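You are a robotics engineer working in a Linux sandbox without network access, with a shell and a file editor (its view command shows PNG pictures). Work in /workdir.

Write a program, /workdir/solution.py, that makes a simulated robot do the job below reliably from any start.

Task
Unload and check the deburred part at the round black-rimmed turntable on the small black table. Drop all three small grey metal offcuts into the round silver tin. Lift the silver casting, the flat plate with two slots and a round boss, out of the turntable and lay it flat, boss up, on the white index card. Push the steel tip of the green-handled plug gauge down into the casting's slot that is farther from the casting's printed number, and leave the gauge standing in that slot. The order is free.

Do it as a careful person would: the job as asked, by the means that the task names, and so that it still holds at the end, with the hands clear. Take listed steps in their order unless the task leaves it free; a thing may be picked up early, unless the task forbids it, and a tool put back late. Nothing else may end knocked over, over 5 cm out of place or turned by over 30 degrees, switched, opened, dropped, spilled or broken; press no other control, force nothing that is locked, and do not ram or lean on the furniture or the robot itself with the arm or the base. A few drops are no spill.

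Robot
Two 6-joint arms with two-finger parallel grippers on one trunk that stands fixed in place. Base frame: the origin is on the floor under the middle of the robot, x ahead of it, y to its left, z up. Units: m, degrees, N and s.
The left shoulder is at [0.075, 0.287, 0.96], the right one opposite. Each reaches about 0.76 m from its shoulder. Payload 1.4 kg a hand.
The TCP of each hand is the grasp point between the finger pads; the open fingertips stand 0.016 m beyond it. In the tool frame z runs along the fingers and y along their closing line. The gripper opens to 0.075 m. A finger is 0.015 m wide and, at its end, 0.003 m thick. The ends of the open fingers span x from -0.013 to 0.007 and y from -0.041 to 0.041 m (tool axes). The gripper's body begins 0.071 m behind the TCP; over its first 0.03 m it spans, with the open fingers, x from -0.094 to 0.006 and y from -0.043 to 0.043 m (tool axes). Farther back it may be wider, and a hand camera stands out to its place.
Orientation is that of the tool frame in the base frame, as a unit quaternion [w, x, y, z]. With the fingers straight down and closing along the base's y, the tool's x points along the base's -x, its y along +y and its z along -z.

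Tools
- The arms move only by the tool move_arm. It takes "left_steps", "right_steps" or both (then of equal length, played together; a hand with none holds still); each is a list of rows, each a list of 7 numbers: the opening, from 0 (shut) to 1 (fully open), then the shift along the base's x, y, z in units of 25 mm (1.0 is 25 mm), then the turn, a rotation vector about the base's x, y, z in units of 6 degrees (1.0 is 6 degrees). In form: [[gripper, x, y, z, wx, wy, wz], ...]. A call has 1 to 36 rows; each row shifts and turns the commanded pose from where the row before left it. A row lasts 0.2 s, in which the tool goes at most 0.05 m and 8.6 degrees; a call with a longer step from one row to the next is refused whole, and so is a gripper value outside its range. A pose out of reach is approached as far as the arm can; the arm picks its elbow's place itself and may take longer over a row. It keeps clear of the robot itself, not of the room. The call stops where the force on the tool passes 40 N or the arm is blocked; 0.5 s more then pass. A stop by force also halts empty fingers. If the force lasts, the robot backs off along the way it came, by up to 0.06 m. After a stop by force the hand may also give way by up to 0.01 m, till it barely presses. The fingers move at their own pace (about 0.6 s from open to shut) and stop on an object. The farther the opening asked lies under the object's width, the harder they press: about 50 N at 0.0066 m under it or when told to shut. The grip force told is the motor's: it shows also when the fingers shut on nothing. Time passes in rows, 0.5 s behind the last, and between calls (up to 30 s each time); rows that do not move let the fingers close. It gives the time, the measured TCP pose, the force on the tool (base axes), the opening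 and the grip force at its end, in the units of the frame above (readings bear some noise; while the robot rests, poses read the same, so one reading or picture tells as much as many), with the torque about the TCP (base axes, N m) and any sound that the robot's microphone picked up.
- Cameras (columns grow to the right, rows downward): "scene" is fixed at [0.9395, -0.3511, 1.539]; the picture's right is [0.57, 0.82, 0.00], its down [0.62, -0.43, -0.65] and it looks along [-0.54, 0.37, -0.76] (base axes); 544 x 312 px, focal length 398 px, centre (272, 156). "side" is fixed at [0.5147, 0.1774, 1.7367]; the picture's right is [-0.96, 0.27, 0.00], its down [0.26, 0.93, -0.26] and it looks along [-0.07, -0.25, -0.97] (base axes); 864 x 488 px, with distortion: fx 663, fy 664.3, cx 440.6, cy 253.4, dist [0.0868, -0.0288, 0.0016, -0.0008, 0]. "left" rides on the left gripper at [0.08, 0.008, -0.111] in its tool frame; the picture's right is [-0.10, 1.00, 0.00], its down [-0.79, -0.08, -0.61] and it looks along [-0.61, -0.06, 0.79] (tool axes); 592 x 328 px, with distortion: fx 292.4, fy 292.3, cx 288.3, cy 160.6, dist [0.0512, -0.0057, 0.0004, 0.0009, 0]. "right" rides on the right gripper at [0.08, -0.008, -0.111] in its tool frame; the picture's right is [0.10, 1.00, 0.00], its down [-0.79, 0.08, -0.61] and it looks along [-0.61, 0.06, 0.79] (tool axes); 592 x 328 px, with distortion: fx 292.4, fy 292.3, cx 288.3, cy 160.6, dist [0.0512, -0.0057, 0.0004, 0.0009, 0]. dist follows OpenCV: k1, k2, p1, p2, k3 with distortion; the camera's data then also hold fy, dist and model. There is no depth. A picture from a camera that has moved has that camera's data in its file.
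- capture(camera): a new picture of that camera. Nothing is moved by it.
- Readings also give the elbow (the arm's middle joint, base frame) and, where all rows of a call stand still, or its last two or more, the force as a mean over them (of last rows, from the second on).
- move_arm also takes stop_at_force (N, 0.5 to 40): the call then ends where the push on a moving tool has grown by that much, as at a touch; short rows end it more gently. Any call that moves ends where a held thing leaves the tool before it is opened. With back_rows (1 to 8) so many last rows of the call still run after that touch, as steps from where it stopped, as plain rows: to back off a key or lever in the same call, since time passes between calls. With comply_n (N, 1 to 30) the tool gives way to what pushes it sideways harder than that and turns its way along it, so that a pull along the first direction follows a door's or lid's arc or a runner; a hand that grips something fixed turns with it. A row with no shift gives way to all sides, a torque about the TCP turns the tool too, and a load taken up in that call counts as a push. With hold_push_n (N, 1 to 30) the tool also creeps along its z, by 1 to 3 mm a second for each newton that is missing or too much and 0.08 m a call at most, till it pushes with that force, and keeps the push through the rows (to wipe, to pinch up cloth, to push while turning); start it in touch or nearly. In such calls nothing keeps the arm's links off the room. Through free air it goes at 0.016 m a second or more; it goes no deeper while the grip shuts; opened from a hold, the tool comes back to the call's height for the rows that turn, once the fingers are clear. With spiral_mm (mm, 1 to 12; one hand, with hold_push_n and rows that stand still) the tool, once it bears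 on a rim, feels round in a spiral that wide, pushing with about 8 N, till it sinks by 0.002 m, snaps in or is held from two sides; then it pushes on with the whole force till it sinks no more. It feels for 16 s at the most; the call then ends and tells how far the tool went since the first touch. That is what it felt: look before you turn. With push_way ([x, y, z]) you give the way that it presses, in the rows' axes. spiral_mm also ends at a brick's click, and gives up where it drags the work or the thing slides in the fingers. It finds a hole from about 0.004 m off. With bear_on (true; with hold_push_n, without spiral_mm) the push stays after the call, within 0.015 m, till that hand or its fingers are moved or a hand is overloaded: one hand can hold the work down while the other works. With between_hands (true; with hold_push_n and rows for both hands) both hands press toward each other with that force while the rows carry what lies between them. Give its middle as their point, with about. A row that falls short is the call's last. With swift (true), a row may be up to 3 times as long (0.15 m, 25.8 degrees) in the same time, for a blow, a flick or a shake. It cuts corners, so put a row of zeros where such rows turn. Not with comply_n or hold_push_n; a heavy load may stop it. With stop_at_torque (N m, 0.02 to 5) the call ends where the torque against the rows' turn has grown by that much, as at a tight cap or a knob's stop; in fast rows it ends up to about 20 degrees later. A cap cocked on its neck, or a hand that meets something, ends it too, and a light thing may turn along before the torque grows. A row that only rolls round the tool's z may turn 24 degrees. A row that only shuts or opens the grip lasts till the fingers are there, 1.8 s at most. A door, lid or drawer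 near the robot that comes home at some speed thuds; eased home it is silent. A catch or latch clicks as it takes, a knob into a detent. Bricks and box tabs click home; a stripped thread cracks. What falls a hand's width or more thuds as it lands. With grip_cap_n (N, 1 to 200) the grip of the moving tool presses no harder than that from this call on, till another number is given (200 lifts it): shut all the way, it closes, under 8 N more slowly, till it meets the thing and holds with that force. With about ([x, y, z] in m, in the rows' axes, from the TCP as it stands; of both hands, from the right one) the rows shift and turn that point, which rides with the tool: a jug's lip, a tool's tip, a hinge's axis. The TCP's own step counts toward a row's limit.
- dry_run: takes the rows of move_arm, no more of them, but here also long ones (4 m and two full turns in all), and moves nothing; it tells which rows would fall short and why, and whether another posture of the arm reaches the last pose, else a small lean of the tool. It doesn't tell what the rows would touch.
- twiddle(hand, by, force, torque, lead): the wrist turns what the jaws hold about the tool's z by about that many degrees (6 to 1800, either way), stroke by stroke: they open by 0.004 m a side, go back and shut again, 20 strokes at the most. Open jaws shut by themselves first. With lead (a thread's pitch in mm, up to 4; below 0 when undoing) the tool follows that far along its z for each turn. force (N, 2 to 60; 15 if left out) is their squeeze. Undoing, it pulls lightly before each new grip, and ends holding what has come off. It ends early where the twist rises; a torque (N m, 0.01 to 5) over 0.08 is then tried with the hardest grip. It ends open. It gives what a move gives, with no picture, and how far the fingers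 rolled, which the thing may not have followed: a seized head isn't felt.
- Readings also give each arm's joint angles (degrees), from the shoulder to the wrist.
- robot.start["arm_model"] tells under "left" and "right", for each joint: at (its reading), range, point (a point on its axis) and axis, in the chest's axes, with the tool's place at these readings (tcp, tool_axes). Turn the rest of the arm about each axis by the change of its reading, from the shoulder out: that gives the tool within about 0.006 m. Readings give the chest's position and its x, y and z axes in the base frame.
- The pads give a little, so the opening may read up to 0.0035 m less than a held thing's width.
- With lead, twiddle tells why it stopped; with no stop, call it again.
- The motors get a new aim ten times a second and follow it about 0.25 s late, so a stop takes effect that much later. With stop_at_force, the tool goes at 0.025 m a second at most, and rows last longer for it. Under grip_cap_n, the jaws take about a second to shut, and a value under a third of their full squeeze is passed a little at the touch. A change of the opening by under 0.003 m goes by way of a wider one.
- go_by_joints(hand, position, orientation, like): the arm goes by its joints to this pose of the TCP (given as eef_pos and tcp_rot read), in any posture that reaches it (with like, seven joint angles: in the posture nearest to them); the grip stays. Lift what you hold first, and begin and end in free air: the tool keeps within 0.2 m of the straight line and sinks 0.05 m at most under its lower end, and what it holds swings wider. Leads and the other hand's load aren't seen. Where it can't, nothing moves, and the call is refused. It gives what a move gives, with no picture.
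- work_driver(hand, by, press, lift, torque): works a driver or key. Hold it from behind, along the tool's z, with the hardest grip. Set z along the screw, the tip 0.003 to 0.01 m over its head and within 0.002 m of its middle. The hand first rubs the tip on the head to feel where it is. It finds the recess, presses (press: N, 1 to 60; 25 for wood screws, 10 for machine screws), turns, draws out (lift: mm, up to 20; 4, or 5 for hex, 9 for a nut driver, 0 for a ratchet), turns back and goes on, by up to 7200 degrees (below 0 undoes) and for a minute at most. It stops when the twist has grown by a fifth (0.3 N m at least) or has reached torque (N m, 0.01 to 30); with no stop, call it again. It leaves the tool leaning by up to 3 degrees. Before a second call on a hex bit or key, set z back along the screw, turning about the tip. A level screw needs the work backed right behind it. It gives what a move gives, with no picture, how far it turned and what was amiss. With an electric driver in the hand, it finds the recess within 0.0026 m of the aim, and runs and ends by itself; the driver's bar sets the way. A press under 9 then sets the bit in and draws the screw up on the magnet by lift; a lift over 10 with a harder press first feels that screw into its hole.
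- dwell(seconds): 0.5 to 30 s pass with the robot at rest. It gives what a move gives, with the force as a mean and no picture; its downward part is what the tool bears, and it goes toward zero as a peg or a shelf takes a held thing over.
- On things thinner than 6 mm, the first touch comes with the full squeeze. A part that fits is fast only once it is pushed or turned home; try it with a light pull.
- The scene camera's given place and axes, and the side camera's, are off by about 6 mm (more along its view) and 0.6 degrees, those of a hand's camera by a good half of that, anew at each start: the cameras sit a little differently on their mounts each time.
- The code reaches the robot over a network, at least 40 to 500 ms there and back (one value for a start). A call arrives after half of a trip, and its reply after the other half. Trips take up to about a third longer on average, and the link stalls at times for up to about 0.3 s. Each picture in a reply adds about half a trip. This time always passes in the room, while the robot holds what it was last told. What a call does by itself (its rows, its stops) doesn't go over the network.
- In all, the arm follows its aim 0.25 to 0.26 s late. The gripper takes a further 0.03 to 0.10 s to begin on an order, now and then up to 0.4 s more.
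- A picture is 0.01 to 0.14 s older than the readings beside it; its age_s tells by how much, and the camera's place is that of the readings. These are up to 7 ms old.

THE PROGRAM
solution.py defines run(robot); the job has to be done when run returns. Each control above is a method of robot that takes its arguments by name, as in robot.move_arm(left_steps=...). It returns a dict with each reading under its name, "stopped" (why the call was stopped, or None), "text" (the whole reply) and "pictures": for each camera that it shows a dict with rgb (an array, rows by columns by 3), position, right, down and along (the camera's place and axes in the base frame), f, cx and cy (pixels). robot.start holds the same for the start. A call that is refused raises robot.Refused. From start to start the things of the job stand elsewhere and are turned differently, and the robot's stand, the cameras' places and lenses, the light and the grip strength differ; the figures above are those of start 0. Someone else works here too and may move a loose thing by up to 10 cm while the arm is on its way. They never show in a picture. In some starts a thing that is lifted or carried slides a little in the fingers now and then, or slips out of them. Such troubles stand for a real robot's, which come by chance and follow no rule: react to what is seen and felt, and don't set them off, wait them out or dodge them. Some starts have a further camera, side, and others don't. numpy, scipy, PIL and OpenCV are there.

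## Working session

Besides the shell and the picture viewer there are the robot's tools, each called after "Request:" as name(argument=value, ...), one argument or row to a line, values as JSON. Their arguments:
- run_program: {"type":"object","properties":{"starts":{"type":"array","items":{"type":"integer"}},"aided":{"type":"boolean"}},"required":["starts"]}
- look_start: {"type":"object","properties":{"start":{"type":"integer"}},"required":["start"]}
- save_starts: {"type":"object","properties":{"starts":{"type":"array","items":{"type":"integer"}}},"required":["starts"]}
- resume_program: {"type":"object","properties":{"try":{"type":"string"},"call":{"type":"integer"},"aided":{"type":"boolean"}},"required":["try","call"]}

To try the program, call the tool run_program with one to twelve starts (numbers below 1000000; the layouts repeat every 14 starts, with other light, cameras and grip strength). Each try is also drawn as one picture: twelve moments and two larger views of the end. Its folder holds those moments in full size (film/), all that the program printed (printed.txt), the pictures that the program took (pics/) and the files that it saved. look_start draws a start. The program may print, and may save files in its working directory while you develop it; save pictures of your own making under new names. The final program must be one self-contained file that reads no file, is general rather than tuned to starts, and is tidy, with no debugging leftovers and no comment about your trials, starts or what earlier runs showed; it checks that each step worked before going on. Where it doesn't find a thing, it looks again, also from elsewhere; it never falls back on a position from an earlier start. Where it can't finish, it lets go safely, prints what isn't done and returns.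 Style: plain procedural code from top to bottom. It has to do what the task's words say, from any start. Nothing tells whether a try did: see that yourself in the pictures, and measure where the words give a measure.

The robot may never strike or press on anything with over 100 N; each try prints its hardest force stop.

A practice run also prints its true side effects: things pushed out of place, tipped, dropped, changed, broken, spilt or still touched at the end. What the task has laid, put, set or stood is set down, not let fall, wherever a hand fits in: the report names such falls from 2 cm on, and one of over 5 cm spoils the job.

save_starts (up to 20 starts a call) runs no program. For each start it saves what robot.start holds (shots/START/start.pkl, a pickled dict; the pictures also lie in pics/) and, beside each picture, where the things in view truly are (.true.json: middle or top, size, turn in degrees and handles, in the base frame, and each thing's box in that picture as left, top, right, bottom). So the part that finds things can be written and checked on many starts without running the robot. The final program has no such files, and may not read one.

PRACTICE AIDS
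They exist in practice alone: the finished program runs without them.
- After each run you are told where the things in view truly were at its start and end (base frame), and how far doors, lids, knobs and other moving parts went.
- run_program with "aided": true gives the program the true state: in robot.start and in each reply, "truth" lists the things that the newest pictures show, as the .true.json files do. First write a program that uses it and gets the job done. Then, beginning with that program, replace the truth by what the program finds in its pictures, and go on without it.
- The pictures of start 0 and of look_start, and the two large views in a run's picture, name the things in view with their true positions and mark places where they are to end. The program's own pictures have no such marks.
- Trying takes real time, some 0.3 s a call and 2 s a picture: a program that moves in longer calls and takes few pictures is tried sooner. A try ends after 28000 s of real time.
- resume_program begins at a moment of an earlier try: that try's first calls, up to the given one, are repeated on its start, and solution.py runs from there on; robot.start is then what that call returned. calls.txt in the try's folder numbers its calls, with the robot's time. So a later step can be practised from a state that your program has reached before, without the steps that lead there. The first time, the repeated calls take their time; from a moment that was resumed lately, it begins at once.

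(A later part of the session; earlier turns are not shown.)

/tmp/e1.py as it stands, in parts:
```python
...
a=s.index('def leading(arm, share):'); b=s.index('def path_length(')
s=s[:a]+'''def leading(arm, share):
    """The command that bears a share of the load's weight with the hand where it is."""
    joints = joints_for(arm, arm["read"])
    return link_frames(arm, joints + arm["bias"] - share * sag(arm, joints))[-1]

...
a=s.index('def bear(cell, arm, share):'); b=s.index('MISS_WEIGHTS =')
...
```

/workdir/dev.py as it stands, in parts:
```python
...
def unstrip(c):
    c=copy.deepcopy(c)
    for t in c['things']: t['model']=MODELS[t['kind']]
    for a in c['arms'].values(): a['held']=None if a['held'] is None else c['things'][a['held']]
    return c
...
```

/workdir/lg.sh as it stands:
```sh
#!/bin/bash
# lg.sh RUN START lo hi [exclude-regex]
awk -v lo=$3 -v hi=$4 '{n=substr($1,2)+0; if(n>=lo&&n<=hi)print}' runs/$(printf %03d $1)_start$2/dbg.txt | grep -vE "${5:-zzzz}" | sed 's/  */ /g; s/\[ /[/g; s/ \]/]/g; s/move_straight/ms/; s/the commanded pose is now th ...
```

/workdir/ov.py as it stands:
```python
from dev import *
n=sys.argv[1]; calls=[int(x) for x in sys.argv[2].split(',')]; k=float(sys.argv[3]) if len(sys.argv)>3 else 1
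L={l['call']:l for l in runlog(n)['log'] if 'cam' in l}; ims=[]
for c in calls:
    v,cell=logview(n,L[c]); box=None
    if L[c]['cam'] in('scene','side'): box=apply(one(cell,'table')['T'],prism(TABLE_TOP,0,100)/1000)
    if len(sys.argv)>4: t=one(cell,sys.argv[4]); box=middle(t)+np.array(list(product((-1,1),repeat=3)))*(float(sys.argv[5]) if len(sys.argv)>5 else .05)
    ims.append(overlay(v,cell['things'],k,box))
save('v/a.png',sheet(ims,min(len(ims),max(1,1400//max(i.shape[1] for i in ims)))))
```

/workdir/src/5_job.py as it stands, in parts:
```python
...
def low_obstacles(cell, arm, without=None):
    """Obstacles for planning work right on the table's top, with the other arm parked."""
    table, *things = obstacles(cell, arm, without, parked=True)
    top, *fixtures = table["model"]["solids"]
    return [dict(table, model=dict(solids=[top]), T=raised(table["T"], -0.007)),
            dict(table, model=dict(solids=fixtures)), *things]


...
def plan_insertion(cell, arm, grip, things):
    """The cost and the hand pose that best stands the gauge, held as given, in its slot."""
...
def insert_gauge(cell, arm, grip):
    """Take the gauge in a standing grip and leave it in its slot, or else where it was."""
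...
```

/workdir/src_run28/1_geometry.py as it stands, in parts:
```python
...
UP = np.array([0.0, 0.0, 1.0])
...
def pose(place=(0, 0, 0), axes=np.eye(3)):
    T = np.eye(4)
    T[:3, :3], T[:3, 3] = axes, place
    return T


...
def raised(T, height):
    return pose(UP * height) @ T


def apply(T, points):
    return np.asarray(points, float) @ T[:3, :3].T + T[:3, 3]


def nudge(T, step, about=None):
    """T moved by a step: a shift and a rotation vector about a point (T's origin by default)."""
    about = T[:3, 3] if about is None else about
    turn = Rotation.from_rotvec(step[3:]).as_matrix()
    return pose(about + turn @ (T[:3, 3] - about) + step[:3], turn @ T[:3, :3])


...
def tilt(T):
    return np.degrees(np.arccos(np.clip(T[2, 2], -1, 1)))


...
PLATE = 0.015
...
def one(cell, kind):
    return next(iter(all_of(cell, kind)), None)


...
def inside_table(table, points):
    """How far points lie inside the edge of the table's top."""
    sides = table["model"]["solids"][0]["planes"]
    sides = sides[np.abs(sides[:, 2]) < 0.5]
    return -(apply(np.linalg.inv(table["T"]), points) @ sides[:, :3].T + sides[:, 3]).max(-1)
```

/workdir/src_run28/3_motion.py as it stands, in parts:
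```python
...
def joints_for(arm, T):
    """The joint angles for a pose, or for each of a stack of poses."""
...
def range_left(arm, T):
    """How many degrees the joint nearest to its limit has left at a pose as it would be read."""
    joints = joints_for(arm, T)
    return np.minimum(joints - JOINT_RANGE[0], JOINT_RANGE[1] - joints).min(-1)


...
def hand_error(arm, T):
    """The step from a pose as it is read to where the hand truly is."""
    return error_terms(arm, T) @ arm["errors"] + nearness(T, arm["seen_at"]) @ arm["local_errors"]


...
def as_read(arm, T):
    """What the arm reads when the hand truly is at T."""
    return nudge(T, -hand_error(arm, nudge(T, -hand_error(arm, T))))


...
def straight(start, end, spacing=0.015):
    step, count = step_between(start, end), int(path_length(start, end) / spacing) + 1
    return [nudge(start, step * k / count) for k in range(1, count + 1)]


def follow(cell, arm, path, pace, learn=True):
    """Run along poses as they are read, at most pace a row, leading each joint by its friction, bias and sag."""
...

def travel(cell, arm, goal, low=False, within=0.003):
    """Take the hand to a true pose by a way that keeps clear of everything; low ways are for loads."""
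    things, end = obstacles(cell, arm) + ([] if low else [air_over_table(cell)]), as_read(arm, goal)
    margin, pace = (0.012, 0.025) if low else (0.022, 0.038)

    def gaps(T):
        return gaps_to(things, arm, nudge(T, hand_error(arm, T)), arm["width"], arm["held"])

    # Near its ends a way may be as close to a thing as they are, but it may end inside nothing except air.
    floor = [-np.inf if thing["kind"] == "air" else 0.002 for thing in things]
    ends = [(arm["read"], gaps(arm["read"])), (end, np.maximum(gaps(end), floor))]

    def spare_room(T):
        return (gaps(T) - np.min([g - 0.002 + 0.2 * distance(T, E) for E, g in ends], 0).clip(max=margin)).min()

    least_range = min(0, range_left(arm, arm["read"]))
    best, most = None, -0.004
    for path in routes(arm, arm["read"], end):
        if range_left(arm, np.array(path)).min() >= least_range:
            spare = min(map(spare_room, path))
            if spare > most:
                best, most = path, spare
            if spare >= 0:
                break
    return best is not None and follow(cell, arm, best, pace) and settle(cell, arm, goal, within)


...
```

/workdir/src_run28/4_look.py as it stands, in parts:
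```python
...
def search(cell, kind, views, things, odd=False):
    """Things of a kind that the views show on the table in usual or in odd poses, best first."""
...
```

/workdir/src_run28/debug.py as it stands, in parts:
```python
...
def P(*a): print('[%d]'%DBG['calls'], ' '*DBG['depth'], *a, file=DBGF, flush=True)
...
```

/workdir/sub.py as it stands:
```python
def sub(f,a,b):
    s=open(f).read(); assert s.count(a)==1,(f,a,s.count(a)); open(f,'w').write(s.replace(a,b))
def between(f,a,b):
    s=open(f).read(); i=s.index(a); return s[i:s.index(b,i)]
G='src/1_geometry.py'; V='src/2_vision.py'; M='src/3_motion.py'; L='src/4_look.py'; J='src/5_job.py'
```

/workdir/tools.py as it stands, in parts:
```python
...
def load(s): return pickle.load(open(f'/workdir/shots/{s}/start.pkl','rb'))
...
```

View /workdir/runs/029_start181920/film.png

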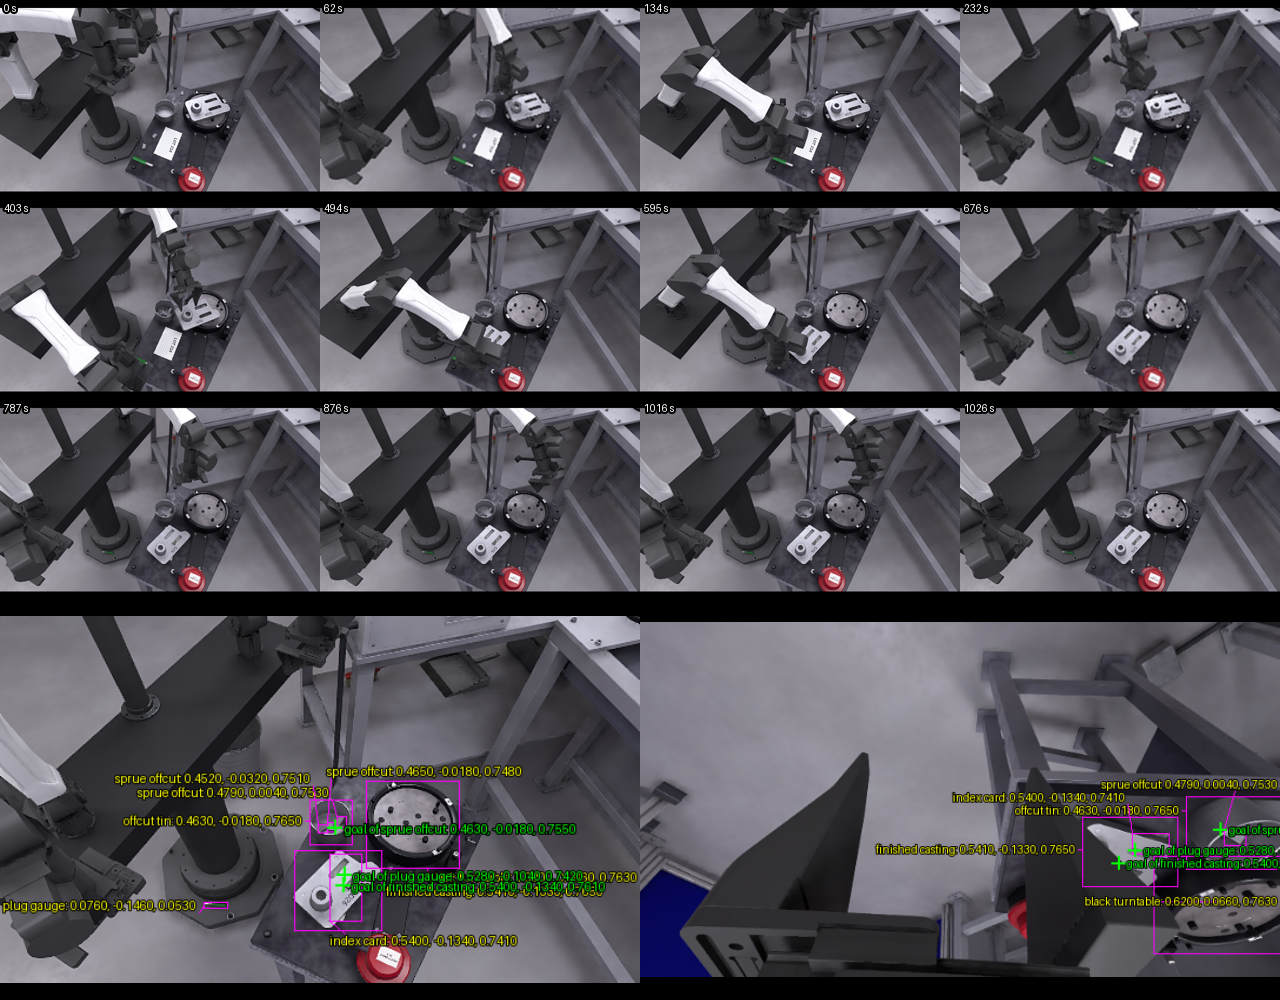

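```bash
cd /workdir && ./lg.sh 29 181920 247 300 "ink|plan_watch" | cut -c1-170 | head -60; python3 ov.py 29:181920 227,234,236,247,253 2 gauge 0.06
```

```text
[247] view right e [1.6 0.8 1.4] [-0. -1.4 -0.9] d [-0.7 -0.4 1.2] [0. 0. -0.2] tab 0.80/354 cas 0.81/272 car 0.64/16 gau 0.39/88
[249] confirm gauge 0.63/75 
[252] ms right True n 3 to [479. -254. 772.] miss [0.1 0.5 0.3] [-0. -1.1 0.1] F [-2.5 0.2 -1.2] w 29.0
[253] view right e [1.3 0.9 1.8] [-0. -1.4 -0.9] d [-0.2 0.3 -0.1] [-0. -0. 0.] tab 0.84/332 cas 0.83/269 car 0.63/18 gau 0.57/79
[253] confirm gauge 0.62/79 
[260] ms right True n 7 to [482. -254. 752.] miss [0.4 0.4 3.9] [0.1 0.9 0.] F [-2.4 1.7 13.] w 29.2
[260] approach -> True
[261] take gauge True w 14.8 F [-4.1 0.2 12.3]
[263] ms right True n 2 to [483. -257. 776.] miss [2.2 0.2 1.2] [0.3 -0.4 0.4] F [1.8 1.1 -3.2] w 14.8
[264] view right e [1.3 1.2 1.5] [-0.1 -1.4 -0.9] d [-0.2 0.2 -0.1] [-0. 0. 0.] tab 0.78/296 cas 0.79/311 car 0.68/18 gau 0.05/87
[266] measure_load True sup ['0.62/72', '0.00/0', '0.00/0'] grip [-4.4 -1.8 14.7] [-3.2 12.2 -0.2] w 14.8
[268] travel right True n 2 to [466. -233. 782.] miss [0.1 0.6 1.7] [-0.4 0.2 -0.] F [4.9 0.3 -2.5] w 14.8
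[269] ms right True n 1 to [466. -233. 777.] miss [0.9 -1.1 -0.3] [0.3 -0.2 -0.2] F [0. 1.2 0.9] w 14.8
[270] view right e [1.7 2.4 2.2] [-0.1 -1.1 -0.9] d [-0.7 1.1 1.] [0.2 0.1 -0.1] tab 0.69/224 cas 0.89/246 gau 0.69/72
[272] measure_load True sup ['0.70/72', '0.06/3', '0.33/3'] grip [0.2 0. 0.2] [-0.3 0.3 0.2] w 14.8
[275] ms right True n 3 to [466. -233. 767.] miss [-1. 0.1 -0.] [-0.2 0.4 0.1] F [-3.3 -0.2 -1.3] w 14.8
[276] ms right True n 1 to [466. -233. 760.] miss [-1.8 -1.3 0.1] [-0.1 0.5 -0.1] F [1.2 -0.6 2.2] w 14.8
[276] lower -> True
[278] ms right True n 1 to [464. -230. 800.] miss [0.4 1.1 0.8] [0. -0.2 0.2] F [6.2 -0.2 -2.9] w 28.6
[279] view right e [1.9 1.3 1.8] [-0. -1. -1.] d [0. -1.1 -0.] [0.1 0.1 -0.1] tab 0.70/265 cas 0.79/247 gau 0.36/89
[281] confirm gauge 0.63/104 
[281] leave -> None
[281] plan_gauge_grasp 0.0s [0.019, ['right', '[57. -0. 53.] az -180 lean 55 side -0']]
[281] >> insert_gauge
[282] travel right True n 1 to [270. -420. 980.] miss [-0.2 -1.4 1.4] [-0.4 -0.5 -0.4] F [1.3 -0.6 1.] w 28.6
[283] travel left True n 1 to [593. -9. 847.] miss [0.8 -0.9 1.2] [0.3 0.1 -0.2] F [2. -2.6 1.5] w 74.7
[284] travel right True n 1 to [446. -207. 798.] miss [2.6 0.7 -1.] [0.3 -0.2 0.1] F [-0.2 -0.9 1.6] w 28.6
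[286] view right e [-0. 0.9 1.3] [0.8 -1.6 -0.7] d [-0.8 -0.9 0.3] [-0.3 -0.3 -0.1] tab 0.70/92 cas 0.93/406 car 0.60/7 gau 0.76/98
[288] confirm gauge 0.77/98 
[289] ms right True n 1 to [450. -213. 778.] miss [-3.8 0.3 0.4] [-0.2 0.3 0.] F [-1.6 -1.6 1.2] w 28.6
[290] view right e [-0. 2.2 1.8] [0.5 -1.7 -0.5] d [-0.1 1.2 0.3] [-0.2 -0.1 0.1] tab 0.67/93 cas 0.79/373 car 0.46/4 gau 0.73/94
[290] confirm gauge 0.79/93 
[292] ms right True n 2 to [453. -219. 758.] miss [-0.6 0.8 0.2] [-0.1 0.1 -0.1] F [1.7 0.2 0.9] w 28.6
[292] approach -> True
[293] take gauge True w 14.7 F [0.8 -0.6 1.8]
[295] ms right True n 2 to [452. -218. 788.] miss [-0.2 0.6 1.5] [0.3 -0.1 -0.] F [1. -0.4 -2.9] w 14.7
[296] view right e [-0.1 1.4 1.7] [0.7 -1.6 -0.6] d [0. -0.4 -0.1] [0.2 0.1 0.] tab 0.67/82 cas 0.85/378 gau 0.45/82
[298] measure_load True sup ['0.78/81', '0.51/20', '0.60/17'] grip [-1.6 0.9 -0.7] [1. 1.4 1.4] w 14.7
[298] plan_insertion 0.0s [0.017, ['[519. -110. 820.] az 26 lean 56 side -1']]
[299] !! heard: thud, thud | stopped in row 12 (right hand): the held thing left the tool; 
[300] !! heard: thud
[300] travel right False n 2 to [519. -110. 855.] miss [-38.9 -68.7 11.3] [-61.2 17.6 46.5] F [-1.9 -1.3 -0.9] w 0.0
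[300] bring_gauge -> False
[300] >> survey
```

View /workdir/v/a.png

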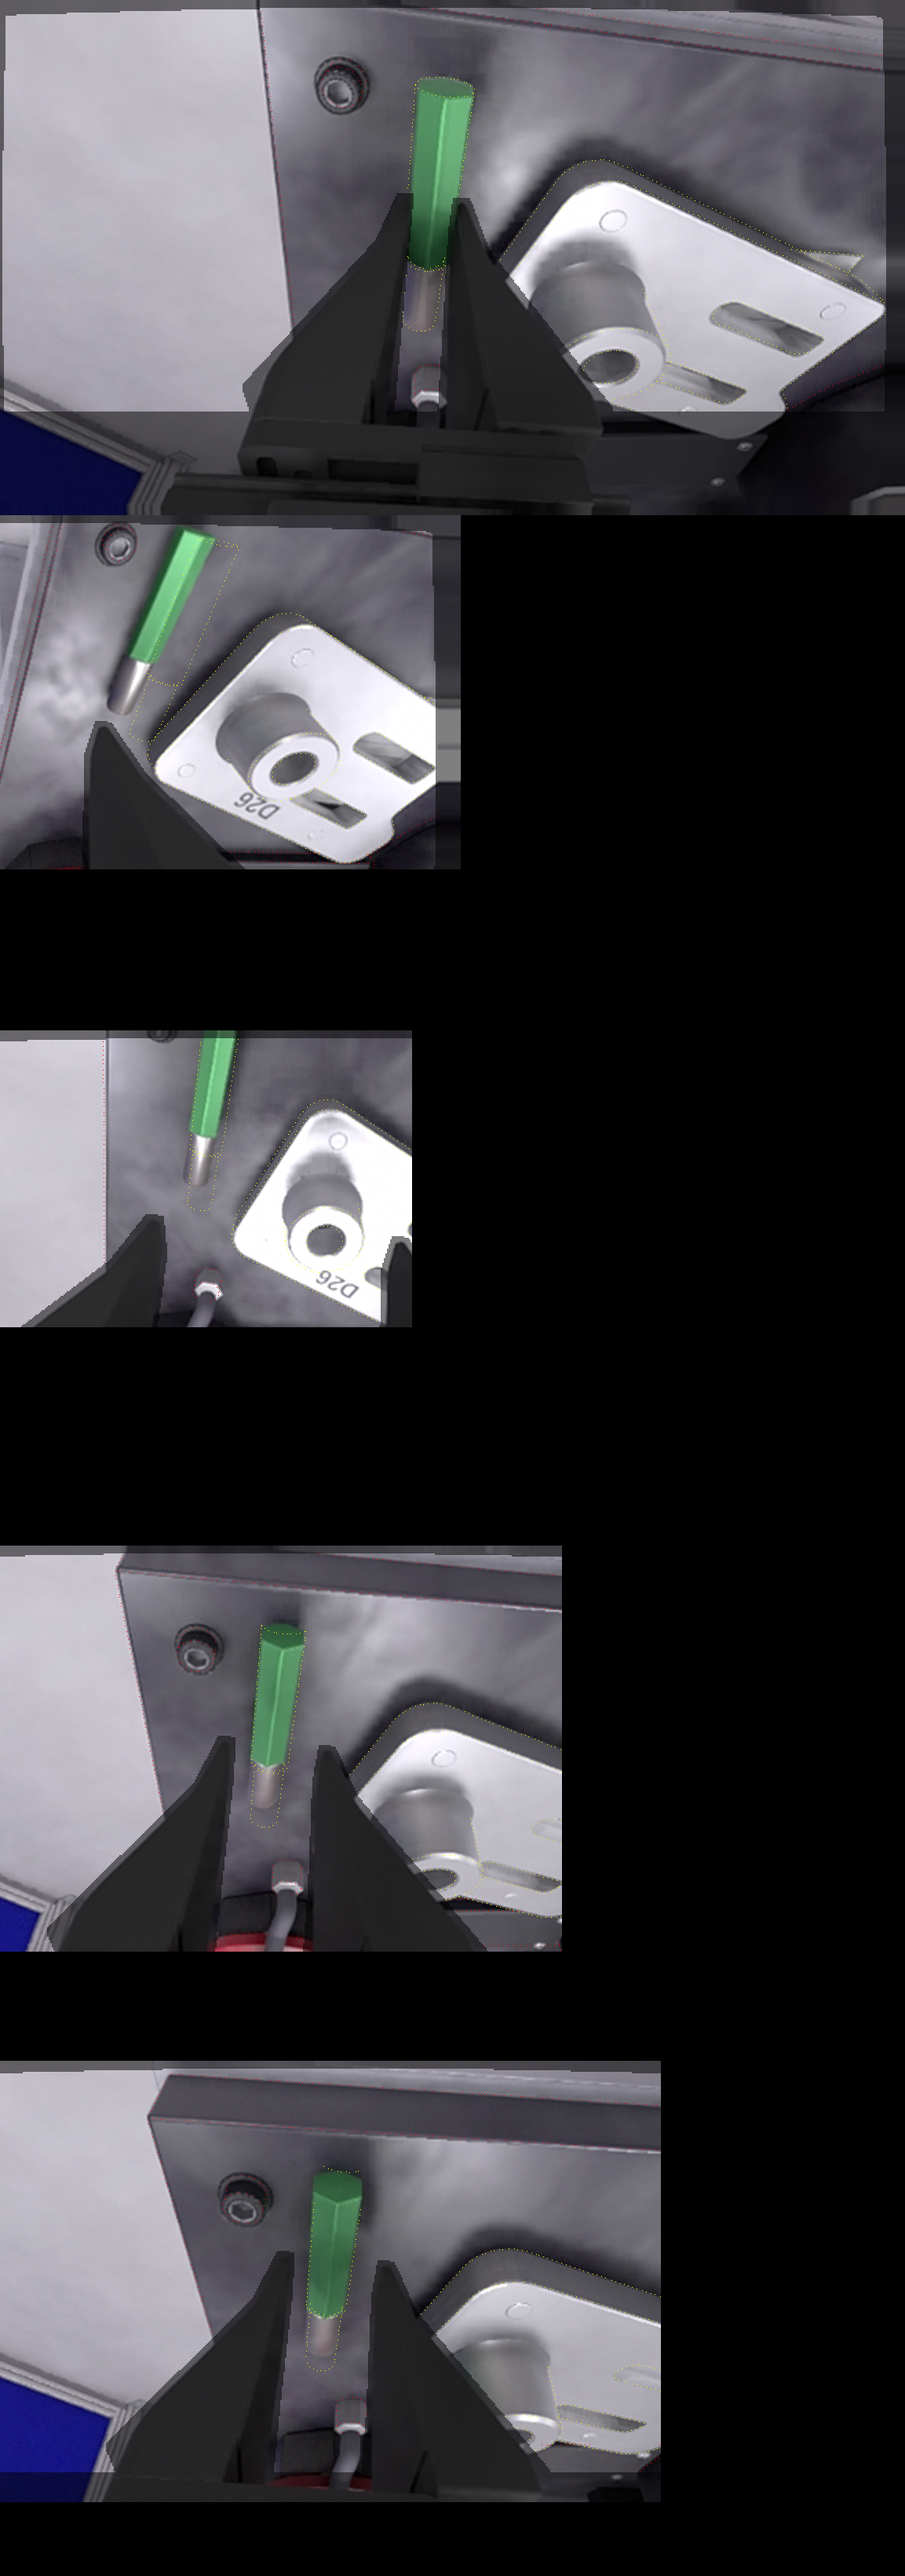

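```bash
cd /workdir && grep -n "^def inside_table" -A8 src/1_geometry.py; grep -n "^def table_model" -A26 src/1_geometry.py; cat > t39.py <<'EOF'
from dev import *
import dev,re
def cases(runs):
    for d in runs:
        n='%d:%s'%(int(d.split('/')[1][:3]),d.split('start')[1]); R=pickle.load(open(d+'/log.pkl','rb'))
        txt=open(d+'/dbg.txt').read(); m=re.search(r'>> insert_gauge[\s\S]*?take gauge True[\s\S]*?\[(\d+)\]\s+measure_load',txt)
        if not m: continue
        L=[l for l in R['log'] if 'cam' in l and l['call']==int(m.group(1))][0]; c=unstrip(L['cell'])
        arm=[a for a in c['arms'].values() if a['held']][0]
        yield n,c,arm
def profile(c,arm,path):
    G=[nudge(T,hand_error(arm,T))@arm['grip'] for T in path]; P=np.array([apply(g,UP*.045) for g in G])
    return inside_table(one(c,'table'),P)*1e3,(P[:,2]-.74)*1e3,np.array([tilt(g) for g in G])
def risk(d,h):
    from scipy.stats import norm
    return norm.cdf(-d/(10+.5*h))
if __name__=='__main__':
  for n,c,arm in cases(sorted(glob.glob('runs/02[89]_*'))):
    got=[]
    dev.follow=lambda cell,arm,path,pace,learn=True: got.append(path) or False
    plan=plan_insertion(c,arm,arm['grip'],low_obstacles(c,arm))[1]
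    travel(c,arm,raised(*plan,PLATE+.02),low=True)
    if not got: print(n,'no route'); continue
    d,h,t=profile(c,arm,[arm['read']]+got[0]); k=np.linspace(0,len(d)-1,7).astype(int)
    print(n,arm['side'][0],len(d),'risk %.2f'%risk(d,h).mean(),'d',d[k].round(),'h',h[k].round(),'tilt',t[k].round())
EOF
python3 t39.py
```

```text
315:def inside_table(table, points):
316-    """How far points lie inside the edge of the table's top."""
317-    sides = table["model"]["solids"][0]["planes"]
318-    sides = sides[np.abs(sides[:, 2]) < 0.5]
319-    return -(apply(np.linalg.inv(table["T"]), points) @ sides[:, :3].T + sides[:, 3]).max(-1)
320-
321-
179:def table_model():
180-    """The table with what is fixed to it; the origin is on its top, on the turntable's axis."""
181-    blocks = [(TABLE_TOP, -25, 0),
182-              (rectangle(35.7, -169.3, 155, 58.2, -78.4), 0, 8.6),    # belt guard
183-              (circle(0, 0, 96.8), 0, 48.5),                          # turntable
184-              (circle(61.5, -298.5, 48), 32.2, 38.4),                 # motor flange
185-              (circle(-155.5, -348.8, 6.1, 16), 0, 8),                # bolts
186-              (circle(-181.4, 68.2, 6.1, 16), 0, 8),
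187-              (circle(-11.6, -295.9, 8.4, 16), 0, 14.5),              # cable gland
188-              (rectangle(109.2, -59.1, 20.8, 40.4, 4.2), 0, 56.5)]    # sensor
189-    cap = (circle(61.5, -298.5, 32.2), 38.4, 62.5)
190-    motor_base = prism(circle(61.5, -298.5, 44, 12), 0, 32)
191-    cable = np.r_[prism(circle(-11.6, -295.9, 5, 6), 14, 45), prism(circle(30, -298, 5, 6), 45, 62)]
192-    far_bolt = prism(circle(124, 38, 12, 8), 0, 8)
193-    return model([walls(*block) for block in blocks] + [walls(*cap, foot=False)],
194-                 [prism(*block) for block in blocks + [cap]] + [motor_base, cable, far_bolt])
195-
196-
197-def casting_model():
198-    """The origin is under the plate's middle, and x points to the boss."""
199-    body = [(83.6, -49.7, 14.8), (83.6, 49.7, 14.8), (-70, 49.7, 3), (-60.1, -49.7, 5)]
200-    tab = [(-84.6, 49.7, 12.7), (-84.6, 18.5, 12.7), (-65.8, 6.9, 3)]
201-    outline, thickness = rounded(body[:2] + tab + body[3:]), PLATE * 1000
202-    slots = [rounded([(-53, y - 6.5, 4.4), (1.2, y - 6.5, 6.4), (1.2, y + 6.5, 6.4), (-53, y + 6.5, 4.4)])
203-             for y in (-20, 20)]
204-    return model([walls(outline, 0, thickness), marking(circle(48.3, 0.4, 9), 45, DARK_INSIDE),
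205-                  walls(circle(48.3, 0.4, 20.6), thickness + 3, 45, circle(48.3, 0.4, 19.5), foot=False)]
28:19 r 47 risk 0.06 d [ 63.  69.  78.  89. 100. 115. 130.] h [ 32.  75.  94. 102. 109. 110.  83.] tilt [90. 80. 66. 51. 36. 18.  0.]
28:28 r 51 risk 0.03 d [ 45.  85. 112. 106. 103. 102.  93.] h [37. 73. 83. 84. 90. 95. 83.] tilt [90. 84. 71. 54. 37. 19.  0.]
28:29 r 46 risk 0.10 d [44. 63. 72. 80. 91. 99. 98.] h [ 37.  90. 108. 111. 121. 123.  83.] tilt [90. 84. 69. 54. 35. 19.  0.]
28:30 r 46 risk 0.08 d [41. 62. 72. 80. 90. 97. 95.] h [ 32.  76.  91.  95. 106. 111.  83.] tilt [89. 82. 68. 54. 35. 19.  0.]
28:32 r 45 risk 0.08 d [40. 61. 71. 80. 90. 98. 96.] h [ 33.  78.  93.  97. 106. 112.  83.] tilt [90. 84. 71. 54. 37. 19.  0.]
28:33 r 43 risk 0.09 d [ 36.  58.  69.  80.  92. 101.  99.] h [ 31.  79.  92.  96. 109. 115.  82.] tilt [89. 80. 66. 50. 33. 16.  0.]
28:34 r 52 risk 0.04 d [43. 81. 98. 95. 97. 99. 97.] h [33. 73. 85. 87. 94. 99. 83.] tilt [90. 85. 72. 57. 38. 20.  0.]
28:36 r 44 risk 0.07 d [ 47.  64.  81.  95. 105. 113. 111.] h [ 36.  88. 103. 106. 116. 122.  83.] tilt [90. 82. 69. 54. 36. 19.  0.]
29:121314 r 46 risk 0.08 d [43. 64. 74. 82. 92. 99. 97.] h [ 35.  79.  94.  97. 107. 112.  83.] tilt [90. 83. 69. 54. 35. 19.  0.]
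29:1234 r 46 risk 0.09 d [37. 58. 69. 77. 89. 97. 96.] h [ 34.  76.  90.  93. 104. 110.  83.] tilt [90. 83. 69. 54. 35. 19.  0.]
29:151617 r 52 risk 0.04 d [ 45.  84. 112. 106. 103. 101.  94.] h [36. 75. 87. 88. 94. 98. 83.] tilt [90. 84. 71. 56. 37. 19.  0.]
29:181920 r 43 risk 0.13 d [ 28.  56.  69.  81.  94. 103.  97.] h [ 38. 101. 119. 124. 138. 138.  83.] tilt [90. 79. 65. 49. 32. 16.  0.]
29:37 r 44 risk 0.05 d [ 47.  66.  84.  93. 104. 112. 110.] h [ 33.  74.  88.  91. 102. 110.  83.] tilt [89. 82. 69. 54. 36. 19.  0.]
29:38 r 44 risk 0.08 d [ 47.  64.  80.  86.  95. 101.  97.] h [ 34.  86. 102. 105. 115. 121.  84.] tilt [90. 82. 69. 53. 36. 19.  0.]
29:39 r 52 risk 0.04 d [ 41.  81. 114. 108. 105. 103.  94.] h [37. 75. 86. 87. 93. 97. 83.] tilt [90. 84. 70. 55. 37. 19.  0.]
29:40 r 43 risk 0.10 d [ 43.  70.  81.  91. 102. 109. 101.] h [ 35. 101. 121. 125. 139. 139.  82.] tilt [90. 79. 65. 48. 32. 16.  0.]
29:41 r 43 risk 0.04 d [ 57.  84.  99. 110. 121. 125. 114.] h [ 39.  88. 100. 102. 113. 117.  83.] tilt [90. 82. 69. 52. 35. 17.  0.]
29:5678 r 44 risk 0.08 d [ 45.  62.  79.  91. 102. 112. 112.] h [ 35.  86. 101. 104. 115. 121.  83.] tilt [90. 82. 69. 53. 36. 19.  0.]
29:777775 r 47 risk 0.06 d [ 63.  69.  77.  88. 100. 114. 130.] h [ 34.  76.  95. 102. 109. 110.  83.] tilt [90. 80. 66. 50. 36. 18.  0.]
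29:91011 r 52 risk 0.04 d [ 40.  81. 111. 105. 102.  99.  91.] h [37. 75. 86. 87. 94. 98. 83.] tilt [90. 84. 70. 55. 37. 19.  0.]
```

```bash
cd /workdir && cat > /tmp/e.py <<'EOF'
from sub import *
sub(M,'''def travel(cell, arm, goal, low=False, within=0.003):
    """Take the hand to a true pose by a way that keeps clear of everything; low ways are for loads."""
''','''def let_down(start, path, is_free):
    """A way brought as low as it stays free, without steep steps and never below both of its ends."""
    given = np.array([T[2, 3] for T in (start, *path)])
    least, steps = given.copy(), np.arange(len(given))
    for k, T in enumerate(path[:-1], 1):
        heights = np.arange(min(given[0], given[-1]), given[k], 0.005)
        least[k] = next((z for z in heights if is_free(raised(T, z - given[k]))), given[k])
    smooth = (least - 0.006 * np.abs(steps[:, None] - steps)).max(1)
    return [raised(T, change) for T, change in zip(path, np.minimum(smooth - given, 0)[1:])]


def travel(cell, arm, goal, low=False, within=0.003):
    """Take the hand to a true pose by a way that keeps clear of everything; a load is kept low, in case it slips."""
''')
sub(M,'''    return best is not None and follow(''','''    if best and low:
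        best = let_down(arm["read"], best, lambda T: range_left(arm, T) >= least_range and spare_room(T) >= 0.003)
    return best is not None and follow(''')
sub(M,"margin, pace = (0.012, 0.025) if low","margin, pace = (0.012, 0.02) if low")
EOF
PYTHONPATH=. python3 /tmp/e.py; time python3 t39.py
```

```text
28:19 r 47 risk 0.04 d [ 63.  69.  78.  89. 100. 115. 130.] h [ 32.  49.  85.  98. 107.  89.  83.] tilt [90. 80. 66. 51. 36. 18.  0.]
28:28 r 51 risk 0.02 d [ 45.  85. 112. 106. 103. 101.  93.] h [37. 55. 78. 76. 75. 82. 83.] tilt [90. 84. 71. 54. 37. 19.  0.]
28:29 r 46 risk 0.05 d [44. 63. 72. 80. 91. 99. 98.] h [ 37.  44.  70.  90. 106. 109.  83.] tilt [90. 83. 69. 54. 35. 19.  0.]
28:30 r 46 risk 0.06 d [41. 62. 72. 80. 90. 97. 95.] h [ 32.  53.  74.  88. 106. 109.  83.] tilt [89. 82. 68. 54. 35. 19.  0.]
28:32 r 45 risk 0.06 d [40. 61. 71. 80. 90. 98. 96.] h [ 33.  54.  71.  89. 105. 108.  83.] tilt [90. 84. 71. 54. 37. 19.  0.]
28:33 r 43 risk 0.05 d [ 36.  58.  69.  80.  92. 101.  99.] h [ 31.  39.  61.  87. 106. 106.  82.] tilt [89. 80. 66. 50. 33. 16.  0.]
28:34 r 52 risk 0.02 d [43. 81. 98. 95. 97. 99. 97.] h [33. 47. 72. 77. 77. 79. 83.] tilt [90. 85. 72. 57. 38. 20.  0.]
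28:36 r 44 risk 0.02 d [ 47.  64.  81.  95. 105. 113. 111.] h [ 36.  32.  46.  76. 104. 105.  83.] tilt [90. 82. 69. 53. 36. 19.  0.]
29:121314 r 46 risk 0.05 d [43. 64. 74. 82. 92. 99. 97.] h [ 35.  55.  70.  85. 105. 108.  83.] tilt [90. 83. 69. 54. 35. 19.  0.]
29:1234 r 46 risk 0.06 d [37. 58. 69. 77. 89. 97. 96.] h [ 34.  48.  69.  88. 104. 110.  83.] tilt [90. 83. 69. 54. 35. 19.  0.]
29:151617 r 52 risk 0.02 d [ 45.  84. 112. 106. 103. 101.  94.] h [36. 45. 75. 66. 76. 79. 83.] tilt [90. 84. 71. 56. 37. 19.  0.]
29:181920 r 43 risk 0.07 d [ 28.  56.  69.  81.  93. 102.  97.] h [ 38.  53.  73.  98. 105. 102.  83.] tilt [90. 79. 65. 49. 32. 16.  0.]
29:37 r 44 risk 0.02 d [ 47.  66.  84.  93. 104. 112. 110.] h [ 33.  35.  45.  77. 102. 110.  83.] tilt [89. 82. 69. 54. 36. 19.  0.]
29:38 r 44 risk 0.05 d [ 47.  64.  79.  86.  95. 101.  97.] h [ 34.  60.  69.  87. 103. 110.  84.] tilt [90. 82. 69. 53. 36. 19.  0.]
29:39 r 52 risk 0.02 d [ 41.  81. 114. 108. 105. 103.  94.] h [37. 46. 76. 77. 73. 80. 83.] tilt [90. 84. 70. 55. 37. 19.  0.]
29:40 r 43 risk 0.04 d [ 43.  70.  81.  91. 102. 109. 101.] h [ 35.  44.  66.  96. 107. 105.  82.] tilt [90. 79. 65. 48. 32. 16.  0.]
29:41 r 43 risk 0.02 d [ 57.  84.  99. 110. 121. 125. 114.] h [ 39.  44.  69.  95. 108. 102.  83.] tilt [90. 83. 69. 52. 35. 17.  0.]
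29:5678 r 44 risk 0.02 d [ 45.  62.  79.  91. 102. 112. 112.] h [ 35.  31.  45.  73. 102. 109.  83.] tilt [90. 82. 69. 53. 36. 19.  0.]
29:777775 r 47 risk 0.04 d [ 63.  69.  77.  88. 100. 115. 130.] h [ 34.  51.  87.  99. 103.  90.  83.] tilt [90. 80. 66. 50. 36. 18.  0.]
29:91011 r 52 risk 0.02 d [ 40.  81. 111. 105. 102.  99.  91.] h [37. 45. 76. 76. 77. 79. 83.] tilt [90. 84. 70. 55. 37. 19.  0.]
real	3m3.291s
user	3m1.212s
sys	0m0.380s
```

```bash
cd /workdir && cat > t40.py <<'EOF'
from t39 import *
for n,c,arm in cases(['runs/028_start19','runs/028_start30','runs/028_start29','runs/029_start181920','runs/029_start41']):
    plan=plan_insertion(c,arm,arm['grip'],low_obstacles(c,arm))[1]; goal=raised(*plan,PLATE+.02)
    out=[]
    for a,b in product((1,.7,.5),(0,.03)):
        def routes(arm,start,end):
            line=straight(start,end); part=np.arange(1,len(line)+1)/len(line)
            hump=np.clip(np.minimum(part,1-part)*4,0,1)**.6
            line=[pose(start[:3,3]+min(1,k/a)*(end[:3,3]-start[:3,3])+[b*np.sin(np.pi*k),0,0],T[:3,:3]) for k,T in zip(part,line)]
            print('',end='')
            out.append('a%.1f b%.0f rng %.0f'%(a,b*1e3,range_left(arm,np.array(line)).min()))
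            for height in (0,.015,.03,.05,.08): yield [raised(T,height*h) for T,h in zip(line,hump)]
        dev.routes=routes; got=[]
        dev.follow=lambda cell,arm,path,pace,learn=True: got.append(path) or False
        travel(c,arm,goal,low=True)
        if got:
            d,h,t=profile(c,arm,[arm['read']]+got[0]); out[-1]+=' risk %.3f'%risk(d,h).mean()
    print(n,out,joints_for(arm,arm['read']).round(),joints_for(arm,as_read(arm,goal)).round(),flush=True)
EOF
python3 t40.py
```

```text
28:19 ['a1.0 b0 rng 17 risk 0.039', 'a1.0 b30 rng 8 risk 0.005', 'a0.7 b0 rng 17 risk 0.028', 'a0.7 b30 rng -0', 'a0.5 b0 rng 3', 'a0.5 b30 rng -20'] [ -8.  71.  37.  82. -36.  83.] [24. 44. 75. 10. -1.  3.]
28:30 ['a1.0 b0 rng 13 risk 0.095', 'a1.0 b30 rng 12 risk 0.057', 'a0.7 b0 rng 13', 'a0.7 b30 rng 13', 'a0.5 b0 rng 13', 'a0.5 b30 rng 13'] [  32.   39.  106.   22.   39. -104.] [ 23.  26. 101.   1.  -0.   2.]
28:29 ['a1.0 b0 rng 12 risk 0.083', 'a1.0 b30 rng 11 risk 0.049', 'a0.7 b0 rng 12 risk 0.064', 'a0.7 b30 rng 11 risk 0.033', 'a0.5 b0 rng 8', 'a0.5 b30 rng -20'] [  34.   53.   73.   44.   35. -105.] [27. 42. 77.  4.  4.  0.]
29:181920 ['a1.0 b0 rng 24 risk 0.111', 'a1.0 b30 rng 24 risk 0.069', 'a0.7 b0 rng 24 risk 0.112', 'a0.7 b30 rng 24 risk 0.117', 'a0.5 b0 rng 24 risk 0.146', 'a0.5 b30 rng 24'] [ 31.  43.  92.  45.  34. -92.] [ 22.  27. 103.  -4.  -3.  -2.]
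29:41 ['a1.0 b0 rng 16 risk 0.027', 'a1.0 b30 rng 16 risk 0.022', 'a0.7 b0 rng 16 risk 0.017', 'a0.7 b30 rng 16 risk 0.053', 'a0.5 b0 rng 17 risk 0.088', 'a0.5 b30 rng 16'] [ 24.  56.  57.  61.  21. -99.] [ 19.  41.  95. -27.  -2.  -3.]
```

```bash
cd /workdir && grep -n "^def support" -A22 src/2_vision.py; grep -n "^def refine" -A14 src/2_vision.py; grep -n "^def register" -A14 src/2_vision.py; grep -n "sure" src/*.py | grep -v "^src/debug" | cut -c1-150
```

```text
130:def support(views, targets, things):
131-    """How well the pictures show the targets' edges, from 0 to about 1, and on how many points."""
132-    total, count = 0.0, 0
133-    for view in views:
134-        for target in targets:
135-            edges = edge_points(view, target, [*things, target])
136-            if len(edges["points"]):
137-                total += agreement(sample(edge_field(view, 0.7), edges["pixels"][None]), edges["normals"]).sum()
138-                count += len(edges["points"])
139-    return total / (count + 3), count
140-
141-
142-def likely_steps(views, targets, things, about, deviations, keep=3):
143-    """A random search, coarse to fine, for steps of the targets that lay their edges on the pictures'."""
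144-    outlines = [(view, edge_points(view, target, [*things, target], 9 if len(targets) > 1 else 5))
145-                for view in views for target in targets]
146-    outlines = [(view, edges) for view, edges in outlines if len(edges["points"])]
147-    steps, random = np.zeros((1, 6)), np.random.default_rng(0)
148-    if not outlines:
149-        return steps
150-    probes = np.vstack([edges["points"][::5] for _, edges in outlines]) - about
151-    for blur, scale, wanted in ((5, 1, 12), (3, 0.35, 12), (1.5, 0.15, keep)):
152-        steps = steps[np.arange(1200) % len(steps)] + random.normal(size=(1200, 6)) * deviations * scale
178:def refine(views, thing, others, deviations, search=True):
179-    """Correct a thing's pose by registered views; gives its support."""
180-    expected, results = thing["T"], []
181-    steps = likely_steps(views, [thing], others, expected[:3, 3], deviations, 2) if search else []
182-    for step in [np.zeros(6), *steps]:
183-        thing["T"] = nudge(expected, step)
184-        fit(views, [thing], [(thing, expected, deviations)], (2.5, 1.8, 1.2, 1), others)
185-        results.append((support(views, [thing], others), thing["T"]))
186-    result, thing["T"] = max(results, key=lambda r: r[0][0])
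187-    return result
188-
189-
190-def plane_grid(low, high, z, cell_size):
191-    x, y = (np.arange(low[k], high[k], cell_size) for k in (0, 1))
192-    return np.stack(np.meshgrid(x, y, [z], indexing="ij"), -1)[:, :, 0]
166:def register(view, things, deviations, occluders=()):
167-    """Correct a view's pose by the known things in it; gives their support."""
168-    expected, results = view["T"], []
169-    steps = likely_steps([view], things, [*things, *occluders], view["pivot"], deviations)
170-    for step in [np.zeros(6), *steps]:
171-        view["T"] = np.linalg.inv(nudge(np.eye(4), step, view["pivot"])) @ expected
172-        fit([view], things, [(view, expected, deviations)], (3, 2, 1.2), occluders)
173-        results.append((support([view], things, [*things, *occluders]), view["T"]))
174-    result, view["T"] = max(results, key=lambda r: r[0][0])
175-    return result
176-
177-
178-def refine(views, thing, others, deviations, search=True):
179-    """Correct a thing's pose by registered views; gives its support."""
180-    expected, results = thing["T"], []
src/1_geometry.py:264:    return dict(kind=kind, model=MODELS[kind], T=T, sure=True)
src/2_vision.py:64:    """For each edge point: how far along its normal the picture's edge lies, and how sure that is."""
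src/3_motion.py:83:    """Add a measured error at the present pose and refit the arm's errors as a Gaussian process."""
src/4_look.py:95:    """Search the table for a thing of a kind and enter it; what isn't found is no longer sure."""
src/4_look.py:97:    rest = [other for other in others(cell, thing) if other["sure"] or other["kind"] != "offcut"]
src/4_look.py:102:        thing.update(found[0] if found else dict(sure=False))
src/4_look.py:148:    """Correct a thing's pose where the views show it. It is no longer sure if they should show it but don't."""
src/4_look.py:150:        return thing["sure"]
src/4_look.py:154:        thing.update(T=trial["T"], sure=True)
src/4_look.py:156:        thing["sure"] = False
src/4_look.py:157:    return thing["sure"]
src/4_look.py:164:        if not thing["sure"] or support(views, [thing], others(cell, thing))[0] > LEAST_SUPPORT[thing["kind"]]:
src/4_look.py:174:        in_place &= thing["sure"] and distance(thing["T"], before) < 0.005
src/4_look.py:218:    landmarks = [thing for thing in cell["things"] if thing["sure"]]
src/4_look.py:284:    lost = [thing for thing in cell["things"] if number and not thing["sure"] and not is_held(cell, thing)]
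src/4_look.py:301:    return all(one(cell, kind) and one(cell, kind)["sure"] for kind in kinds)
src/4_look.py:305:    """Survey the table, twice if need be, until the places of some kinds of things are sure."""
src/5_job.py:65:        thing["sure"] = False
src/5_job.py:76:def measure_load(cell, arm, views):
src/5_job.py:100:        measure_load(cell, arm, [hand_view(cell, arm), *fixed_views(cell)])
src/5_job.py:108:    if arm["held"] and measure_load(cell, arm, all_views(cell)) and reaches(arm, place @ np.linalg.inv(arm["grip"])):
src/5_job.py:201:    """Carry the held offcut over the tin, make sure of the tin, and let go inside it."""
src/5_job.py:233:            plan = offcut["sure"] and plan_offcut_grasp(cell, offcut)
src/5_job.py:336:    """Carry the held casting over its place, make sure of the card and its neighbours, and lay it down."""
src/5_job.py:342:        measure_load(cell, arm, views)
src/5_job.py:528:def measure_gauge(cell, arm):
src/5_job.py:537:    return measure_load(cell, arm, views)
src/5_job.py:541:    """The end of the gauge's tip, measured from the bottom of its slot."""
src/5_job.py:546:    """The hand pose that holds the gauge upright with its tip at a place measured from the slot's bottom."""
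src/5_job.py:572:    return measure_gauge(cell, arm)
src/5_job.py:580:        if not measure_gauge(cell, arm):
src/5_job.py:594:        if not measure_gauge(cell, arm):
src/5_job.py:606:        if not measure_gauge(cell, arm) or tip_in_slot(cell)[2] > PLATE - 0.003:
src/5_job.py:698:                thing["sure"] = False
```

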